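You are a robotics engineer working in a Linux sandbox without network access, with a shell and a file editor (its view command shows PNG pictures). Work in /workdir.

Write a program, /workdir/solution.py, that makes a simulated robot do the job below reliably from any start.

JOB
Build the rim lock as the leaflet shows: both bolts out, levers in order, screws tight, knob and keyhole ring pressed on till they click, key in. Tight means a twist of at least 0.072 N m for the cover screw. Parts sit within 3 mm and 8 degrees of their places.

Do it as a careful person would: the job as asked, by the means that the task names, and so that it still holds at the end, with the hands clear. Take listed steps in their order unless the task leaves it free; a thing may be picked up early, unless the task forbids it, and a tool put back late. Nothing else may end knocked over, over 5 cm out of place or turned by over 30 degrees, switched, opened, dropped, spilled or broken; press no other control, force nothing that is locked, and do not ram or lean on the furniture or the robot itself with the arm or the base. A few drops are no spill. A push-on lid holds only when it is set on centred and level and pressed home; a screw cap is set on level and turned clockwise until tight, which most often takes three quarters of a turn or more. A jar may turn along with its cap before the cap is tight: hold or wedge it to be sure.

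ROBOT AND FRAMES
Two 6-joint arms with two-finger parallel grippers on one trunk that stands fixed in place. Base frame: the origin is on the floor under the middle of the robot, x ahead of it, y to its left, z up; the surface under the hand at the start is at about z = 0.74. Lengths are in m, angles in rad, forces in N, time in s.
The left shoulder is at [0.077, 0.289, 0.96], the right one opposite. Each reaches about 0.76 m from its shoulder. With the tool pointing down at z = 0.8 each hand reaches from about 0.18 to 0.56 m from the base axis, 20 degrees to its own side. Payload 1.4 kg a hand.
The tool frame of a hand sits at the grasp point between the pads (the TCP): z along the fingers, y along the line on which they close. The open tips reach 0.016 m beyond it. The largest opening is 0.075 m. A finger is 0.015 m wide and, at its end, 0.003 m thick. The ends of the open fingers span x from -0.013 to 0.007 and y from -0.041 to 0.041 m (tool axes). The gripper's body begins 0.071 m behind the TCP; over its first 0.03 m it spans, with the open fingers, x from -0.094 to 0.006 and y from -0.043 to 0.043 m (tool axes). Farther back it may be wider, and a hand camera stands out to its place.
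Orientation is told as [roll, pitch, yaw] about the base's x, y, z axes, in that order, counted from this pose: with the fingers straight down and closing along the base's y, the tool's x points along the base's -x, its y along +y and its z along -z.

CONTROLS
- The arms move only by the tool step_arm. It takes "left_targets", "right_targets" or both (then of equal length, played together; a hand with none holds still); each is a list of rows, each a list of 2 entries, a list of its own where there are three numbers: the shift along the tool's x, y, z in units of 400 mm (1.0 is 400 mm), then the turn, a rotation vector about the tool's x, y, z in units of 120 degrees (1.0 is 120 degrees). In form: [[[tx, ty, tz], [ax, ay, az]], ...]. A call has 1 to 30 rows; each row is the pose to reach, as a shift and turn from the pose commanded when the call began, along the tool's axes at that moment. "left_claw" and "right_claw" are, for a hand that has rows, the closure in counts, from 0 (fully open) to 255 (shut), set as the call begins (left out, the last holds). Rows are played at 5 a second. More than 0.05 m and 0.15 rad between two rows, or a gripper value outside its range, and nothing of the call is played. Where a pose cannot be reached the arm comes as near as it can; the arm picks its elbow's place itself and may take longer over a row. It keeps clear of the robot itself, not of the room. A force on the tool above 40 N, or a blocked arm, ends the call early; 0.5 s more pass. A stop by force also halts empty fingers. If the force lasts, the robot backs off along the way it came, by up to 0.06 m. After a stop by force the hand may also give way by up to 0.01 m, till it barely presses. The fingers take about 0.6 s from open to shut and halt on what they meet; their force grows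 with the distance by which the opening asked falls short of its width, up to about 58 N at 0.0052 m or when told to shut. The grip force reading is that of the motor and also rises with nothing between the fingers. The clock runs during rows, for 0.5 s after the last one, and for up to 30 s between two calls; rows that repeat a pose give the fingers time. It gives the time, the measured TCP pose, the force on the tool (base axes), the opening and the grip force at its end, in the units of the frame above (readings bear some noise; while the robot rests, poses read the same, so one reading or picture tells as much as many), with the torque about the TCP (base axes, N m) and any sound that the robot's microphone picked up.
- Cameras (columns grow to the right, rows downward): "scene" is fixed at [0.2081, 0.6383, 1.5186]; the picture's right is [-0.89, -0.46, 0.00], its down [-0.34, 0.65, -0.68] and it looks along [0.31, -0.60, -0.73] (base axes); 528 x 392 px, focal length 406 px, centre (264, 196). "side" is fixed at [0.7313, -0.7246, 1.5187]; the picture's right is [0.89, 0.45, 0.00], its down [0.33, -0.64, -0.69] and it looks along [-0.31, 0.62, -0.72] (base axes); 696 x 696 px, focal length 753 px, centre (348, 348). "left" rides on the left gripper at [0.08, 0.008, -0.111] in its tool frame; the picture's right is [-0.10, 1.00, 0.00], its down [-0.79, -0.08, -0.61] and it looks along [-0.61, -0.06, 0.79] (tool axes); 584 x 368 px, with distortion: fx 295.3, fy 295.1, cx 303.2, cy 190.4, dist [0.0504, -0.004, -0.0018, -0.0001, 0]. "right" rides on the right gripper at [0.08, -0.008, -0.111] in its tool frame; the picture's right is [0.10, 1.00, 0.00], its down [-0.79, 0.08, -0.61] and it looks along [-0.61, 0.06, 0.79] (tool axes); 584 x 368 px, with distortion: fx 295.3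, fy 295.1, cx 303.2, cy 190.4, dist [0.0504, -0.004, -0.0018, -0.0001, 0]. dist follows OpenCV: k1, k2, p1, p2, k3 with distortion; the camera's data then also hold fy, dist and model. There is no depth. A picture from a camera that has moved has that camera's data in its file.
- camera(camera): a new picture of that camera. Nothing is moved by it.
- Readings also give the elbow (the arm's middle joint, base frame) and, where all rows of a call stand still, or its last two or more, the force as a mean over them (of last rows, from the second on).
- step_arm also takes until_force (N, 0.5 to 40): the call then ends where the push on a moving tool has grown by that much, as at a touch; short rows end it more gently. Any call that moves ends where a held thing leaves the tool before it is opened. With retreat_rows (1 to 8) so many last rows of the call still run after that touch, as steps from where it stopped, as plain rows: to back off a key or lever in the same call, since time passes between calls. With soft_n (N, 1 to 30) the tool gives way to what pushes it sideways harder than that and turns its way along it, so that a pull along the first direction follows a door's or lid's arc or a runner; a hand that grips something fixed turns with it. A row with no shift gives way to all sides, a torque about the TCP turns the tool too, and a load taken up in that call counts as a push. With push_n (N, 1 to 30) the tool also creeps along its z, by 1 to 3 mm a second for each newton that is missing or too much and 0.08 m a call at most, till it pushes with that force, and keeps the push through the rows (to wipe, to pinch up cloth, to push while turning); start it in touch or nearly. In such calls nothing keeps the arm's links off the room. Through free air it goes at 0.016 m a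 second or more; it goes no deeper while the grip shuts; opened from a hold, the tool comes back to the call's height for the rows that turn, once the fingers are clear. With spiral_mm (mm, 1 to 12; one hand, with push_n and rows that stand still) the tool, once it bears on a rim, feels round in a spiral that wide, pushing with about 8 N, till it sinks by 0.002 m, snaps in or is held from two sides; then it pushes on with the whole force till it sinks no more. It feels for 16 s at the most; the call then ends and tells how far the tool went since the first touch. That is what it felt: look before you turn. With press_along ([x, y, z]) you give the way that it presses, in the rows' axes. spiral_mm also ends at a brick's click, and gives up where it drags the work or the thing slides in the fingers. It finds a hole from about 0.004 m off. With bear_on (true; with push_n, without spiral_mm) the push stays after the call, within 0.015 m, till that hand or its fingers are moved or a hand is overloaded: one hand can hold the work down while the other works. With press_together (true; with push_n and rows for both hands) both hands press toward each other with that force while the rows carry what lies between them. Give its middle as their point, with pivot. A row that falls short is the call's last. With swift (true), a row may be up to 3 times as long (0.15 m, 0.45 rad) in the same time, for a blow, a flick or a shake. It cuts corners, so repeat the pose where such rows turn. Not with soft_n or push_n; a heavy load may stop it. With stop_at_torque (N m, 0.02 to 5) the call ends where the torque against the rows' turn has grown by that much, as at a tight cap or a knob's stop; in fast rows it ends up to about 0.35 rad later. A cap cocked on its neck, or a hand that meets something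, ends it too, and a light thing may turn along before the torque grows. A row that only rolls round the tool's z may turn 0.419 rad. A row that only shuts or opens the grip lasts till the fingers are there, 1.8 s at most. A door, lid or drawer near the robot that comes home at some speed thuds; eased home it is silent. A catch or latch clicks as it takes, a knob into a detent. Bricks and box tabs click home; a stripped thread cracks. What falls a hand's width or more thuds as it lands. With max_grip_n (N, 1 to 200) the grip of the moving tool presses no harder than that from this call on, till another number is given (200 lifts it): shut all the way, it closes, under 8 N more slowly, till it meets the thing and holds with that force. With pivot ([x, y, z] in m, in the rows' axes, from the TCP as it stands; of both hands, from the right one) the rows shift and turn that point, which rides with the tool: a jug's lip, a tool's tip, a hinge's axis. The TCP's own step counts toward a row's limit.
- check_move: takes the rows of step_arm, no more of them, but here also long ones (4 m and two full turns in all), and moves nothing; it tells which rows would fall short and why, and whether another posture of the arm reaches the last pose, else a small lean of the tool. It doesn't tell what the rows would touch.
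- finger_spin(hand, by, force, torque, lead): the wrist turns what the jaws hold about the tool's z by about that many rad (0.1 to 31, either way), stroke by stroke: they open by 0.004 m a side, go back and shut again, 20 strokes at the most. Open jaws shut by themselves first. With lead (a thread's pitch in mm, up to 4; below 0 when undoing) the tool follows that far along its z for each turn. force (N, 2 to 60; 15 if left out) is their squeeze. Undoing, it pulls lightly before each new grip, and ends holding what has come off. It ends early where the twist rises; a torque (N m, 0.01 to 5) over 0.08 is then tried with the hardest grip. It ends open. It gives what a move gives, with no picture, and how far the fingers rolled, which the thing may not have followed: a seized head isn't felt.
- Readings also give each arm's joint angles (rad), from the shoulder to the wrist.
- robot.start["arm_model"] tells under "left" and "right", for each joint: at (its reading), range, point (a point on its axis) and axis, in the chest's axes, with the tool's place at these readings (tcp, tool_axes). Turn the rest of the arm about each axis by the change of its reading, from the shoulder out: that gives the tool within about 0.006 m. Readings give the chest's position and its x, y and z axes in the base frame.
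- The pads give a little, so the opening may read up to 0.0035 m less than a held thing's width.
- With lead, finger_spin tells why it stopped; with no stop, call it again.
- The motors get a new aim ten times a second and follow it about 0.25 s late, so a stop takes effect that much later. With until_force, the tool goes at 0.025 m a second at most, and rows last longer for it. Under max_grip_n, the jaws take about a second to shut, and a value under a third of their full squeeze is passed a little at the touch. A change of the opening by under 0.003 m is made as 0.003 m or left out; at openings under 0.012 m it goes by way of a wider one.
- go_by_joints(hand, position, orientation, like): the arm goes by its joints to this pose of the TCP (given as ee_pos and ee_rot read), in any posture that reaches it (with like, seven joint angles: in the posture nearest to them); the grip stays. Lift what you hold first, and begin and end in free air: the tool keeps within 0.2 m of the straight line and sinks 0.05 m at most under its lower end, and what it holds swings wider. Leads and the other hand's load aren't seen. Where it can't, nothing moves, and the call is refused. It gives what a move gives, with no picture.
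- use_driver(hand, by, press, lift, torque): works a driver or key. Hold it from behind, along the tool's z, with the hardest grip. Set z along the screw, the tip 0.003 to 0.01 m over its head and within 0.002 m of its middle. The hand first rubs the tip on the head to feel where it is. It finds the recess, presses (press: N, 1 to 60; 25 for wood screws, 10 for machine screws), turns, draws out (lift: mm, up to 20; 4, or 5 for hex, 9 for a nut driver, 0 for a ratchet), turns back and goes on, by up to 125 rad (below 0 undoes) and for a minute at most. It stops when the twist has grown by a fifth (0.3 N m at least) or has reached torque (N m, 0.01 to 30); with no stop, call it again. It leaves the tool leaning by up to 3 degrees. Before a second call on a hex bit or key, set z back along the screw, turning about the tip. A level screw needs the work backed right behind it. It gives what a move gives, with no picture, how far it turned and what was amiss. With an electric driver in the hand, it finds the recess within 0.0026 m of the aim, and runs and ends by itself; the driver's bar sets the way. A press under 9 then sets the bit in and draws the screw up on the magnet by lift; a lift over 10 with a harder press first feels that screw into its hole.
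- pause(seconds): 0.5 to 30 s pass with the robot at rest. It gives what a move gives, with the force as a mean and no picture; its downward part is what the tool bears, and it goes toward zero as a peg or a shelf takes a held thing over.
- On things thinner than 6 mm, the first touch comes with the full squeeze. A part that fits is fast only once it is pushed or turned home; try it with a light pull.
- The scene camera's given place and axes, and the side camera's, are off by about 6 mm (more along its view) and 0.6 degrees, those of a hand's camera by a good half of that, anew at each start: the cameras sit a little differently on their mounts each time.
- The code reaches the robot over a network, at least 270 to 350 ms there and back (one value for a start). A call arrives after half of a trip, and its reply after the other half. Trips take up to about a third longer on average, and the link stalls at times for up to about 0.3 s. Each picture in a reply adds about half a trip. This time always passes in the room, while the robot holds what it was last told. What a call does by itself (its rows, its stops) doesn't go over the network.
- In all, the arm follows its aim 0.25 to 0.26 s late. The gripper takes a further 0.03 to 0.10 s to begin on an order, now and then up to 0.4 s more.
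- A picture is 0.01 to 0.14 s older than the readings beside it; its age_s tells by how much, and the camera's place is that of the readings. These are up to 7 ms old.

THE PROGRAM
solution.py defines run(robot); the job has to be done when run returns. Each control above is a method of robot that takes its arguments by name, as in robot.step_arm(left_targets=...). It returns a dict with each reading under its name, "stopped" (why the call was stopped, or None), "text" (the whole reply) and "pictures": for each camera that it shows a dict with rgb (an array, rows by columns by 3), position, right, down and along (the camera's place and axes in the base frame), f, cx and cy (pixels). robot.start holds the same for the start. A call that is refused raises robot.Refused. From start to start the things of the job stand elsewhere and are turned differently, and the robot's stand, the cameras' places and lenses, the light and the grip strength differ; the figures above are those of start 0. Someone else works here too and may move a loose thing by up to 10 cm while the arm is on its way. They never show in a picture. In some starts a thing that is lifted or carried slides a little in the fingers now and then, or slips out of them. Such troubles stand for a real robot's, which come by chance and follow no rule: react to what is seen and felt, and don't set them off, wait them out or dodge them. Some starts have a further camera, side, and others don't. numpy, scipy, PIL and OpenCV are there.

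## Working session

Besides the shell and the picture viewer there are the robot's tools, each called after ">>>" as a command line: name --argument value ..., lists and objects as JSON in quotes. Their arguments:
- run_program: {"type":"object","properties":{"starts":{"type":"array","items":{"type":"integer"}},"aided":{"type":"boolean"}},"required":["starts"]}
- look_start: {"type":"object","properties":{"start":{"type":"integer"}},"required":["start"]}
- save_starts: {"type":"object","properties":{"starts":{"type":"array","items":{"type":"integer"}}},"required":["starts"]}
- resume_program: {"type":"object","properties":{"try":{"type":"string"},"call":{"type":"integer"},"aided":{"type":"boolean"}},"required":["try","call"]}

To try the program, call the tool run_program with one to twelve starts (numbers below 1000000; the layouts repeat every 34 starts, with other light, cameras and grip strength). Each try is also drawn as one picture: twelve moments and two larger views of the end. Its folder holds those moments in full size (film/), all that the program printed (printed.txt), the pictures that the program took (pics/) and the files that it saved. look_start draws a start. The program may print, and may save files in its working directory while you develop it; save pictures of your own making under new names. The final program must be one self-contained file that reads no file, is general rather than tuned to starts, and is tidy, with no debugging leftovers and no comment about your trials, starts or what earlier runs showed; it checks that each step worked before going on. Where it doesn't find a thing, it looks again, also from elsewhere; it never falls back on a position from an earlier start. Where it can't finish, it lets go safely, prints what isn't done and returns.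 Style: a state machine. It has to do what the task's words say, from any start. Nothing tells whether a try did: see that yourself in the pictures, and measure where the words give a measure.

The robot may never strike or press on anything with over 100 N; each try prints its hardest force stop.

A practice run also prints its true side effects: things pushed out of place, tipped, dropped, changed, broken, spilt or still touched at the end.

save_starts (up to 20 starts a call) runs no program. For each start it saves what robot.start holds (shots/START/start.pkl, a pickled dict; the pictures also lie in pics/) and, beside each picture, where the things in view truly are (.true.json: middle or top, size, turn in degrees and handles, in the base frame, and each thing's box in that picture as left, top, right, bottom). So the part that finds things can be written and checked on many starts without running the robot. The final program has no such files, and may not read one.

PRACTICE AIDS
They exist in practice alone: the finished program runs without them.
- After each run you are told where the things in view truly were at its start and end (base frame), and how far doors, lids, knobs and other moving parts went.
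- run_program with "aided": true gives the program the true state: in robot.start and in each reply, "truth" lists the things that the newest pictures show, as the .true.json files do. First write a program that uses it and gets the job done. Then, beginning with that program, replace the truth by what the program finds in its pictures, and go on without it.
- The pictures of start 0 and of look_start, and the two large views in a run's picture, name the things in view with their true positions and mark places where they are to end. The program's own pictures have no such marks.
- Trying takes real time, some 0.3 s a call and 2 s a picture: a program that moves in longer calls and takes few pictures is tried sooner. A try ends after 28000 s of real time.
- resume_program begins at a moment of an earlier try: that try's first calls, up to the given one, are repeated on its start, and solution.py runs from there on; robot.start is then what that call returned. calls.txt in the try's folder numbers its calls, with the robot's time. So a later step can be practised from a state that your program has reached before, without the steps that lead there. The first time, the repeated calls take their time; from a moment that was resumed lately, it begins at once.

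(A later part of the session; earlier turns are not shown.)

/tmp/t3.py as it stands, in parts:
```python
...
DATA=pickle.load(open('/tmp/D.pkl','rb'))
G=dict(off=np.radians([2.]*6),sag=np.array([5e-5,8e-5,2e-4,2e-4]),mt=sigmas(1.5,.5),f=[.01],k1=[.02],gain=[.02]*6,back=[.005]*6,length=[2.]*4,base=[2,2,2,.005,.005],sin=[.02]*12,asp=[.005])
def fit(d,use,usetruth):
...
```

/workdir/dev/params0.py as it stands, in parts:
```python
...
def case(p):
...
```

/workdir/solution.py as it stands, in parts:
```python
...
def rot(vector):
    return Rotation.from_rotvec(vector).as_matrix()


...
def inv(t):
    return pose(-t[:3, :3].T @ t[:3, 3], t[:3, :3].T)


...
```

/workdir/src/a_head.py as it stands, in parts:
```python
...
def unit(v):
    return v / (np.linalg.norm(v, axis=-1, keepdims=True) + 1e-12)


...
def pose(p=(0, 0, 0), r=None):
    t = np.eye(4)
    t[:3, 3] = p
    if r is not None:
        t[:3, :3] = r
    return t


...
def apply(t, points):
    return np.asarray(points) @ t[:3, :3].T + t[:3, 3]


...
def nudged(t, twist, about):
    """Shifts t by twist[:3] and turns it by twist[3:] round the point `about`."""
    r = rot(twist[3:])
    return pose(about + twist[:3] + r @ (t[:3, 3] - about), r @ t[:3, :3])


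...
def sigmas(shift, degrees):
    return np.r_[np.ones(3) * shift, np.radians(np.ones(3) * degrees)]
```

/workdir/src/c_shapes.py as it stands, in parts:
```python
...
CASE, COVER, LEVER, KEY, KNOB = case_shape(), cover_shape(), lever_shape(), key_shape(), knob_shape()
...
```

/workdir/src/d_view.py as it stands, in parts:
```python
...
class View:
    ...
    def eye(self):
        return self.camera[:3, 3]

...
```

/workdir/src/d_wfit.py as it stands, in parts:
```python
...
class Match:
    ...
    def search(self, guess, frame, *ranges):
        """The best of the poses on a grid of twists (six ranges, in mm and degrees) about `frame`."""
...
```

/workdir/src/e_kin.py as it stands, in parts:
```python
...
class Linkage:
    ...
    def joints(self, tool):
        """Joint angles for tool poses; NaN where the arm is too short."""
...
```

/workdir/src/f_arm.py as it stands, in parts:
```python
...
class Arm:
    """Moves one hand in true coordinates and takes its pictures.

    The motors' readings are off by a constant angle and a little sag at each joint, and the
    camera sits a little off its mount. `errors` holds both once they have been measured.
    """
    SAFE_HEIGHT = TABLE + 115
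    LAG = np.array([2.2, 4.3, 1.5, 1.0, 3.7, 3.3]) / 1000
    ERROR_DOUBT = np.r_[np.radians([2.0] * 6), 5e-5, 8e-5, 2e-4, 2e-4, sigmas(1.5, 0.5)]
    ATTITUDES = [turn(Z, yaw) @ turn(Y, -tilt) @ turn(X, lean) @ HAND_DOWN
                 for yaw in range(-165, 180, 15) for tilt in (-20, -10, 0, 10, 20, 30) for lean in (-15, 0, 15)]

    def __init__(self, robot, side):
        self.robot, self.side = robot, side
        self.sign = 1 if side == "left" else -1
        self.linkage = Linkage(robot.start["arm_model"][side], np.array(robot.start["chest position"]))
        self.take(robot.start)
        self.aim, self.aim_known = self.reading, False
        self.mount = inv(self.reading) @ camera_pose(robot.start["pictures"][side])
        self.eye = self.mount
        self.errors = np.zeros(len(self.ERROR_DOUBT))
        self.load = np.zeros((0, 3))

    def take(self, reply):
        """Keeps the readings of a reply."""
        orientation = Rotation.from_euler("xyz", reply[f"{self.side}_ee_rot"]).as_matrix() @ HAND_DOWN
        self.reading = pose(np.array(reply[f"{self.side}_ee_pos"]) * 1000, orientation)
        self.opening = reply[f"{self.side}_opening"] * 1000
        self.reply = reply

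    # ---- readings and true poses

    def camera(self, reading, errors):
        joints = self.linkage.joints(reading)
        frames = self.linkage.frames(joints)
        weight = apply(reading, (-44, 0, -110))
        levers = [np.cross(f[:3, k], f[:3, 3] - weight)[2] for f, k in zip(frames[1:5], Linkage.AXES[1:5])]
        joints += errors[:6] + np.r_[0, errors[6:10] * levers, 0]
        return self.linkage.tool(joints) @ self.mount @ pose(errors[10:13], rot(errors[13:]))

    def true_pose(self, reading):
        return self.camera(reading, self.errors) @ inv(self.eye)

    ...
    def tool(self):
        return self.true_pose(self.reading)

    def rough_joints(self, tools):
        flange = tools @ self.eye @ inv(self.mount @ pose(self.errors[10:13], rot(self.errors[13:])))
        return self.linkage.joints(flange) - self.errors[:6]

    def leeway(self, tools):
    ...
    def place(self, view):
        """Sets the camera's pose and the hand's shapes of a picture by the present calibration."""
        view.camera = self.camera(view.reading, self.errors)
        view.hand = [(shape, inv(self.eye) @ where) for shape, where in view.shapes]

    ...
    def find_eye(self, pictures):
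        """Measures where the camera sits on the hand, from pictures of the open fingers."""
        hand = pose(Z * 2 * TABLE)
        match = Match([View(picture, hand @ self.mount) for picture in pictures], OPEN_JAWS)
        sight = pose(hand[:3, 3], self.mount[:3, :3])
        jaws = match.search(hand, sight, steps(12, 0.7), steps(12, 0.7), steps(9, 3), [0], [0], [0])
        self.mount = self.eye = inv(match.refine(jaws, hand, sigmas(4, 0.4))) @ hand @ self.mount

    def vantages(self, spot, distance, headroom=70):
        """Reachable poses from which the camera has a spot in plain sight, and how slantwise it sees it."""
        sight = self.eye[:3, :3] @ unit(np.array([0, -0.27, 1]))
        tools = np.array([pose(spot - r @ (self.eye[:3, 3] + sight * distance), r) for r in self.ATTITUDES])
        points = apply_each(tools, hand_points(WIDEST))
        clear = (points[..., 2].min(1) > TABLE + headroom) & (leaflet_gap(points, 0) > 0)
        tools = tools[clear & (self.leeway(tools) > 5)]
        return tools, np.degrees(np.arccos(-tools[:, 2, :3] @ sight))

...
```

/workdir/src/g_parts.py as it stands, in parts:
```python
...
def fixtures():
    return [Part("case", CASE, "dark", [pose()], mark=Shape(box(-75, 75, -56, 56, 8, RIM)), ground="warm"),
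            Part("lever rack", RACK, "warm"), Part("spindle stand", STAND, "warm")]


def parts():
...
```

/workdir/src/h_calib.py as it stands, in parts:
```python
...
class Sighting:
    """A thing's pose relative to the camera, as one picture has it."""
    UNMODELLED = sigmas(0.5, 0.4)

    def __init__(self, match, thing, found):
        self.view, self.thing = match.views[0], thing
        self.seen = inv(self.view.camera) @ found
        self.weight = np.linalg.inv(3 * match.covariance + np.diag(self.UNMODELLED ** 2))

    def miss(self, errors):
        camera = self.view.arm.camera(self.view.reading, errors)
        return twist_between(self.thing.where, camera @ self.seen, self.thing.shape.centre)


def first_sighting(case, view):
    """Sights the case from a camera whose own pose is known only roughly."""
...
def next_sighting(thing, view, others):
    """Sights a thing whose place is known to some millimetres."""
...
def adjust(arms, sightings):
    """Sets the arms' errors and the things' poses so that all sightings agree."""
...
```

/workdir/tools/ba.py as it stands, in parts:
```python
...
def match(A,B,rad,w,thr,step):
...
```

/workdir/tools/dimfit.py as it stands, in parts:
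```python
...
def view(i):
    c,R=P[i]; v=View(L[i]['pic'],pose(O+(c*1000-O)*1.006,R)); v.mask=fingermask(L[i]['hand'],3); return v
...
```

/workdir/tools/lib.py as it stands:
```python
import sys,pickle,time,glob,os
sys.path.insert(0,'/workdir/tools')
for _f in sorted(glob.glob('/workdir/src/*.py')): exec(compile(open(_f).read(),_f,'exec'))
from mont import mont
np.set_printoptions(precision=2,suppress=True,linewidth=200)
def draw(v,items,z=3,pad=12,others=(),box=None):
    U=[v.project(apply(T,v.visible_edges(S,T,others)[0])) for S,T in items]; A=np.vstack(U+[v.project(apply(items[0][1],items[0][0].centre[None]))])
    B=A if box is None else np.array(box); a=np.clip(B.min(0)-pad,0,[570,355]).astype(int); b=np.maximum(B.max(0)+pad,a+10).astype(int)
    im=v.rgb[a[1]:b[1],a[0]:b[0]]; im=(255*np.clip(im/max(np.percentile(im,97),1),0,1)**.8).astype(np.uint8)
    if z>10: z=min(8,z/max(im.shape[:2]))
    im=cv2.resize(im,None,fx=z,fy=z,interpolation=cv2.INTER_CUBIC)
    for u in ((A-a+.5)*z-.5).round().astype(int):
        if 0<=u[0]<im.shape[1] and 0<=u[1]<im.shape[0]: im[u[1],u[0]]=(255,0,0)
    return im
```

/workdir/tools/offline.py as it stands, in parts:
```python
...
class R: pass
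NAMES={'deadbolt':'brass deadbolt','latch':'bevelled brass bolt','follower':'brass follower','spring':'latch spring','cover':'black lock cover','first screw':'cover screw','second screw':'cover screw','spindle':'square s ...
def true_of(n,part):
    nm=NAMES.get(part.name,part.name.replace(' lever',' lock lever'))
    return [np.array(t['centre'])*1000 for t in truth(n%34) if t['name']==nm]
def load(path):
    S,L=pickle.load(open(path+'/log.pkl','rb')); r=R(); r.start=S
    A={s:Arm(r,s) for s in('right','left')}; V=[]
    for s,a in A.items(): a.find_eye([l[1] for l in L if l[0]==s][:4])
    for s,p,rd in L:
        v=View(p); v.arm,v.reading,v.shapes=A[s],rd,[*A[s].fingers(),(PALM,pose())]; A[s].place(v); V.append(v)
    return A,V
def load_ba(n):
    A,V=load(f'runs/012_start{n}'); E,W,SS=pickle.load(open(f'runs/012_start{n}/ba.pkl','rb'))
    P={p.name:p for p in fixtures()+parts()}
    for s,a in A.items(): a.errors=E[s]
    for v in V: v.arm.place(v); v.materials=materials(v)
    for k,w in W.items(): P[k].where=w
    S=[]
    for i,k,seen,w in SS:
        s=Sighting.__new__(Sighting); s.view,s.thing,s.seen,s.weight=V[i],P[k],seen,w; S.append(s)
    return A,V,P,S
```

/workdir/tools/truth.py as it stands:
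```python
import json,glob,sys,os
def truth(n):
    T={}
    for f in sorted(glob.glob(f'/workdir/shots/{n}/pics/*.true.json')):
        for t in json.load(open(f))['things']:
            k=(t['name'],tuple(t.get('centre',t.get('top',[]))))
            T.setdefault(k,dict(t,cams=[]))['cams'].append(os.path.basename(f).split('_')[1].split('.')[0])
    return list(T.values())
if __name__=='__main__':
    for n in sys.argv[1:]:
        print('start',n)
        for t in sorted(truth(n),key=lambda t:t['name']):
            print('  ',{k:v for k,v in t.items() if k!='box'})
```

```bash
cd /workdir && sed -i 's/base=\[2,2,2,.005,.005\]/base=[6,6,6,.015,.015]/; /^for ex in/,$d' /tmp/t3.py && cat >> /tmp/t3.py <<'E'
for ex in (['base'],['base','back'],['base','back','gain'],['base','back','length'],['base','back','f'],['base','back','sin']):
    out=[]
    for n,d in DATA.items():
        c,lat,dep,tr,o=fit(d,base+ex,True); out.append('%4.0f %.2f %.2f'%(c,np.median(np.linalg.norm(lat,axis=1)),np.sqrt((tr**2).mean())))
        if ex==['base','back']:
            for k in(0,1): print('   ',n,k,'base',o[k]['base'][:3],np.degrees(o[k]['base'][3:]),'off',np.degrees(o[k]['off']),'sag',o[k]['sag']/G['sag'],'back',o[k]['back']*1000,'mt',o[k]['mt'][:3])
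    print(ex,' | '.join(out))
E
OMP_NUM_THREADS=1 python /tmp/t3.py
```

```text
['base']  179 0.46 0.29 |  255 0.50 0.20 |  182 0.51 0.22 |  183 0.41 0.31
    0 0 base [0.43 1.2  0.1 ] [-0.01 -0.89] off [ 0.32  0.84 -0.81  0.21 -0.84  2.89] sag [0.25 0.41 0.6  0.88] back [-1.58  1.97  1.48 -0.78  0.37  0.15] mt [-0.18 -1.43  1.09]
    0 1 base [-1.62  2.46 -1.36] [ 0.18 -0.61] off [ 0.68 -0.7   0.66 -0.77 -2.16  1.12] sag [ 0.79 -0.3   0.48  0.9 ] back [-1.   -1.33 -0.82 -1.14 -0.29  0.02] mt [-0.06 -0.58  0.7 ]
    12 0 base [ 3.    3.4  -0.19] [ 0.1  -0.37] off [ 0.22 -0.58  0.02  0.58 -0.84  3.78] sag [ 0.73 -0.01  0.5   0.89] back [-1.74 -0.39 -0.3  -1.52 -0.24 -0.16] mt [ 0.45  0.23 -1.86]
    12 1 base [ 5.47 -0.1  -4.8 ] [ 0.09 -0.59] off [ 0.08  0.03 -0.93  1.54 -0.08 -0.72] sag [0.25 0.45 0.51 0.88] back [-1.69 -0.33 -0.39 -0.92  0.17 -0.76] mt [0.6  0.28 0.94]
    15 0 base [ 7.14 -0.18 -2.97] [-0.35 -0.59] off [-0.06 -0.08 -0.32  1.24 -0.06 -0.13] sag [0.65 0.49 0.26 0.03] back [-2.17 -1.17 -0.86  0.96  0.82  0.81] mt [ 0.33  0.19 -0.87]
    15 1 base [6.29 3.74 0.04] [ 0.1  -0.16] off [ 0.08 -0.54 -0.76  1.06 -0.72  3.14] sag [0.58 0.79 0.41 0.55] back [-1.38  0.11 -0.49  0.48 -0.62 -0.01] mt [-0.87  0.67 -3.03]
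    22 0 base [-9.64 -3.2   2.09] [-0.05 -0.5 ] off [-0.12  0.39 -0.71 -2.14  0.54 -2.14] sag [0.39 0.29 0.47 0.72] back [-1.47  0.4   0.44  0.68  0.43 -0.06] mt [ 0.21 -0.75  1.21]
    22 1 base [4.02 0.44 1.24] [ 0.44 -1.45] off [ 0.31  0.72 -0.27  0.4  -1.2  -1.71] sag [0.49 0.68 0.18 0.4 ] back [-1.07  0.61  0.19  0.   -0.12 -0.67] mt [ 0.19  0.52 -1.41]
['base', 'back']  133 0.25 0.33 |  188 0.36 0.19 |  104 0.25 0.25 |  123 0.28 0.29
['base', 'back', 'gain']  120 0.22 0.32 |  174 0.33 0.19 |   97 0.24 0.17 |  114 0.27 0.26
['base', 'back', 'length']  127 0.23 0.32 |  180 0.33 0.23 |   98 0.26 0.24 |  116 0.25 0.27
['base', 'back', 'f']  133 0.24 0.33 |  186 0.32 0.20 |  104 0.24 0.25 |  121 0.28 0.29
['base', 'back', 'sin']  111 0.19 0.36 |  161 0.28 0.22 |   88 0.20 0.19 |  101 0.21 0.26
```

```bash
cd /workdir && python - <<'E'
s=open('/workdir/src/f_arm.py').read()
s=s.replace('''    The motors' readings are off by a constant angle and a little sag at each joint, and the
    camera sits a little off its mount. `errors` holds both once they have been measured.
''','''    The motors' readings are off by a constant angle and a little sag at each joint, and the
    camera and the shoulder sit a little off their mounts. `errors` holds all that once it has
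    been measured. The first joint also has some play, which is kept track of as it turns.
''')
s=s.replace("sigmas(1.5, 0.5)]\n","sigmas(1.2, 0.4), sigmas(5, 0.7)]\n    PLAY = 0.0015\n")
s=s.replace('''        self.take(robot.start)
''','''        self.swing, self.play_taken = 0.0, 0.0
        self.take(robot.start)
''')
s=s.replace('''        self.reading = pose(np.array(reply[f"{self.side}_ee_pos"]) * 1000, orientation)
''','''        reading = pose(np.array(reply[f"{self.side}_ee_pos"]) * 1000, orientation)
        swing = self.linkage.joints(reading)[0]
        self.swing, self.play_taken = swing, np.clip(self.play_taken + self.swing - swing, -self.PLAY, self.PLAY)
        self.reading = nudged(reading, np.r_[0, 0, 0, Z * self.play_taken], self.linkage.base)
''')
s=s.replace('''        return self.linkage.tool(joints) @ self.mount @ pose(errors[10:13], rot(errors[13:]))
''','''        camera = self.linkage.tool(joints) @ self.mount @ pose(errors[10:13], rot(errors[13:16]))
        return nudged(camera, errors[16:], self.linkage.base)
''')
s=s.replace('''        flange = tools @ self.eye @ inv(self.mount @ pose(self.errors[10:13], rot(self.errors[13:])))
        return self.linkage.joints(flange) - self.errors[:6]
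''','''        shoulder = nudged(pose(), self.errors[16:], self.linkage.base)
        mount = self.mount @ pose(self.errors[10:13], rot(self.errors[13:16]))
        return self.linkage.joints(inv(shoulder) @ tools @ self.mount @ inv(mount)) - self.errors[:6]
''')
s=s.replace("self.errors) @ inv(self.eye)","self.errors) @ inv(self.mount)").replace("inv(self.eye) @ where","inv(self.mount) @ where").replace("        self.eye = self.mount\n","").replace("self.mount = self.eye =","self.mount =").replace("self.eye[","self.mount[")
open('/workdir/src/f_arm.py','w').write(s)
s=open('/workdir/src/h_calib.py').read()
s=s.replace("sigmas(0.5, 0.4)","sigmas(0.4, 0.4)")
s=s.replace('''        self.weight = np.linalg.inv(3 * match.covariance + np.diag(self.UNMODELLED ** 2))
''','''        by_size = np.r_[(apply(found, thing.shape.centre) - self.view.eye) * 0.5 / thing.shape.radius, 0, 0, 0]
        self.weight = np.linalg.inv(2 * match.covariance + np.diag(self.UNMODELLED ** 2) + np.outer(by_size, by_size))
''')
open('/workdir/src/h_calib.py','w').write(s)
s=open('/workdir/tools/offline.py').read()
s=s.replace('''    for s,p,rd in L:
''','''    for s,p,rd in L:
        if '012_' in path:
            a=A[s]; q=a.linkage.joints(rd)[0]; a.play_taken=np.clip(a.play_taken+a.swing-q,-a.PLAY,a.PLAY); a.swing=q; rd=nudged(rd,np.r_[0,0,0,Z*a.play_taken],a.linkage.base)
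''')
open('/workdir/tools/offline.py','w').write(s)
E
grep -n "eye" src/f_arm.py; cat > /tmp/t2.py <<'E'
import sys; sys.path.insert(0,'/workdir/tools')
from offline import *
for n in map(int,sys.argv[1:]):
    A,V=load(f'runs/012_start{n}'); arms=list(A.values())
    P={p.name:p for p in fixtures()+parts()}; case=P['case']
    S=[s for v in V if (s:=first_sighting(case,v))]
    case.where=S[0].view.camera@S[0].seen; adjust(arms,S)
    for v in V: v.arm.place(v)
    known=[(CASE,case.where)]; found=[case]; txt=''
    for nm in ['lever rack']+[k for k in P if 'lever' in k and k!='lever rack']+['cover','spindle stand','deadbolt','latch','rose','knob','follower','keyhole ring']:
        p=P[nm]; s=search(p,p.rests[0],V,known,2); p.where=s[0][1]; known.append((p.shape,p.where)); found.append(p); txt+=' %.2f/%.2f'%s[0][2:]
    print(n,txt)
    for it in range(2):
        S=[s for p in found for v in V if (s:=next_sighting(p,v,[(q.shape,q.where) for q in found if q is not p]))]
        adjust(arms,S)
        for v in V: v.arm.place(v)
        M=np.array([s.miss(s.view.arm.errors) for s in S]); lat=[np.linalg.norm(np.cross(m[:3],unit(apply(s.thing.where,s.thing.shape.centre)-s.view.eye))) for m,s in zip(M,S)]
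        E=np.array([(*(c:=apply(p.where,p.shape.centre)),*(c-true_of(n,p)[0])) for p in found if true_of(n,p)])
        Aa=np.zeros((2*len(E),3)); Aa[::2,0]=1; Aa[1::2,1]=1; Aa[::2,2]=-E[:,1]; Aa[1::2,2]=E[:,0]; b=E[:,3:5].ravel(); g=np.linalg.lstsq(Aa,b,rcond=None)[0]
        print('  ',len(S),'lat',np.percentile(lat,[50,90]),'chi',np.percentile([m@s.weight@m for m,s in zip(M,S)],[50,90]),'mean err',E[:,3:].mean(0),'yaw %.2f resid %.2f'%(np.degrees(g[2]),(b-Aa@g).std()))
    pickle.dump(({s:a.errors for s,a in A.items()},{p.name:p.where for p in found},[(V.index(s.view),s.thing.name,s.seen,s.weight) for s in S]),open(f'runs/012_start{n}/ba.pkl','wb'))
E
export OMP_NUM_THREADS=1 OPENBLAS_NUM_THREADS=1; python /tmp/t2.py 0 12 >/tmp/o1 & python /tmp/t2.py 15 22; wait; cat /tmp/o1
```

```text
191:    def find_eye(self, pictures):Traceback (most recent call last):
  File "/tmp/t2.py", line 11, in <module>
    p=P[nm]; s=search(p,p.rests[0],V,known,2); p.where=s[0][1]; known.append((p.shape,p.where)); found.append(p); txt+=' %.2f/%.2f'%s[0][2:]
                                                       ~^^^
IndexError: list index out of range
Traceback (most recent call last):
  File "/tmp/t2.py", line 11, in <module>
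    p=P[nm]; s=search(p,p.rests[0],V,known,2); p.where=s[0][1]; known.append((p.shape,p.where)); found.append(p); txt+=' %.2f/%.2f'%s[0][2:]
                                                       ~^^^
IndexError: list index out of range
```

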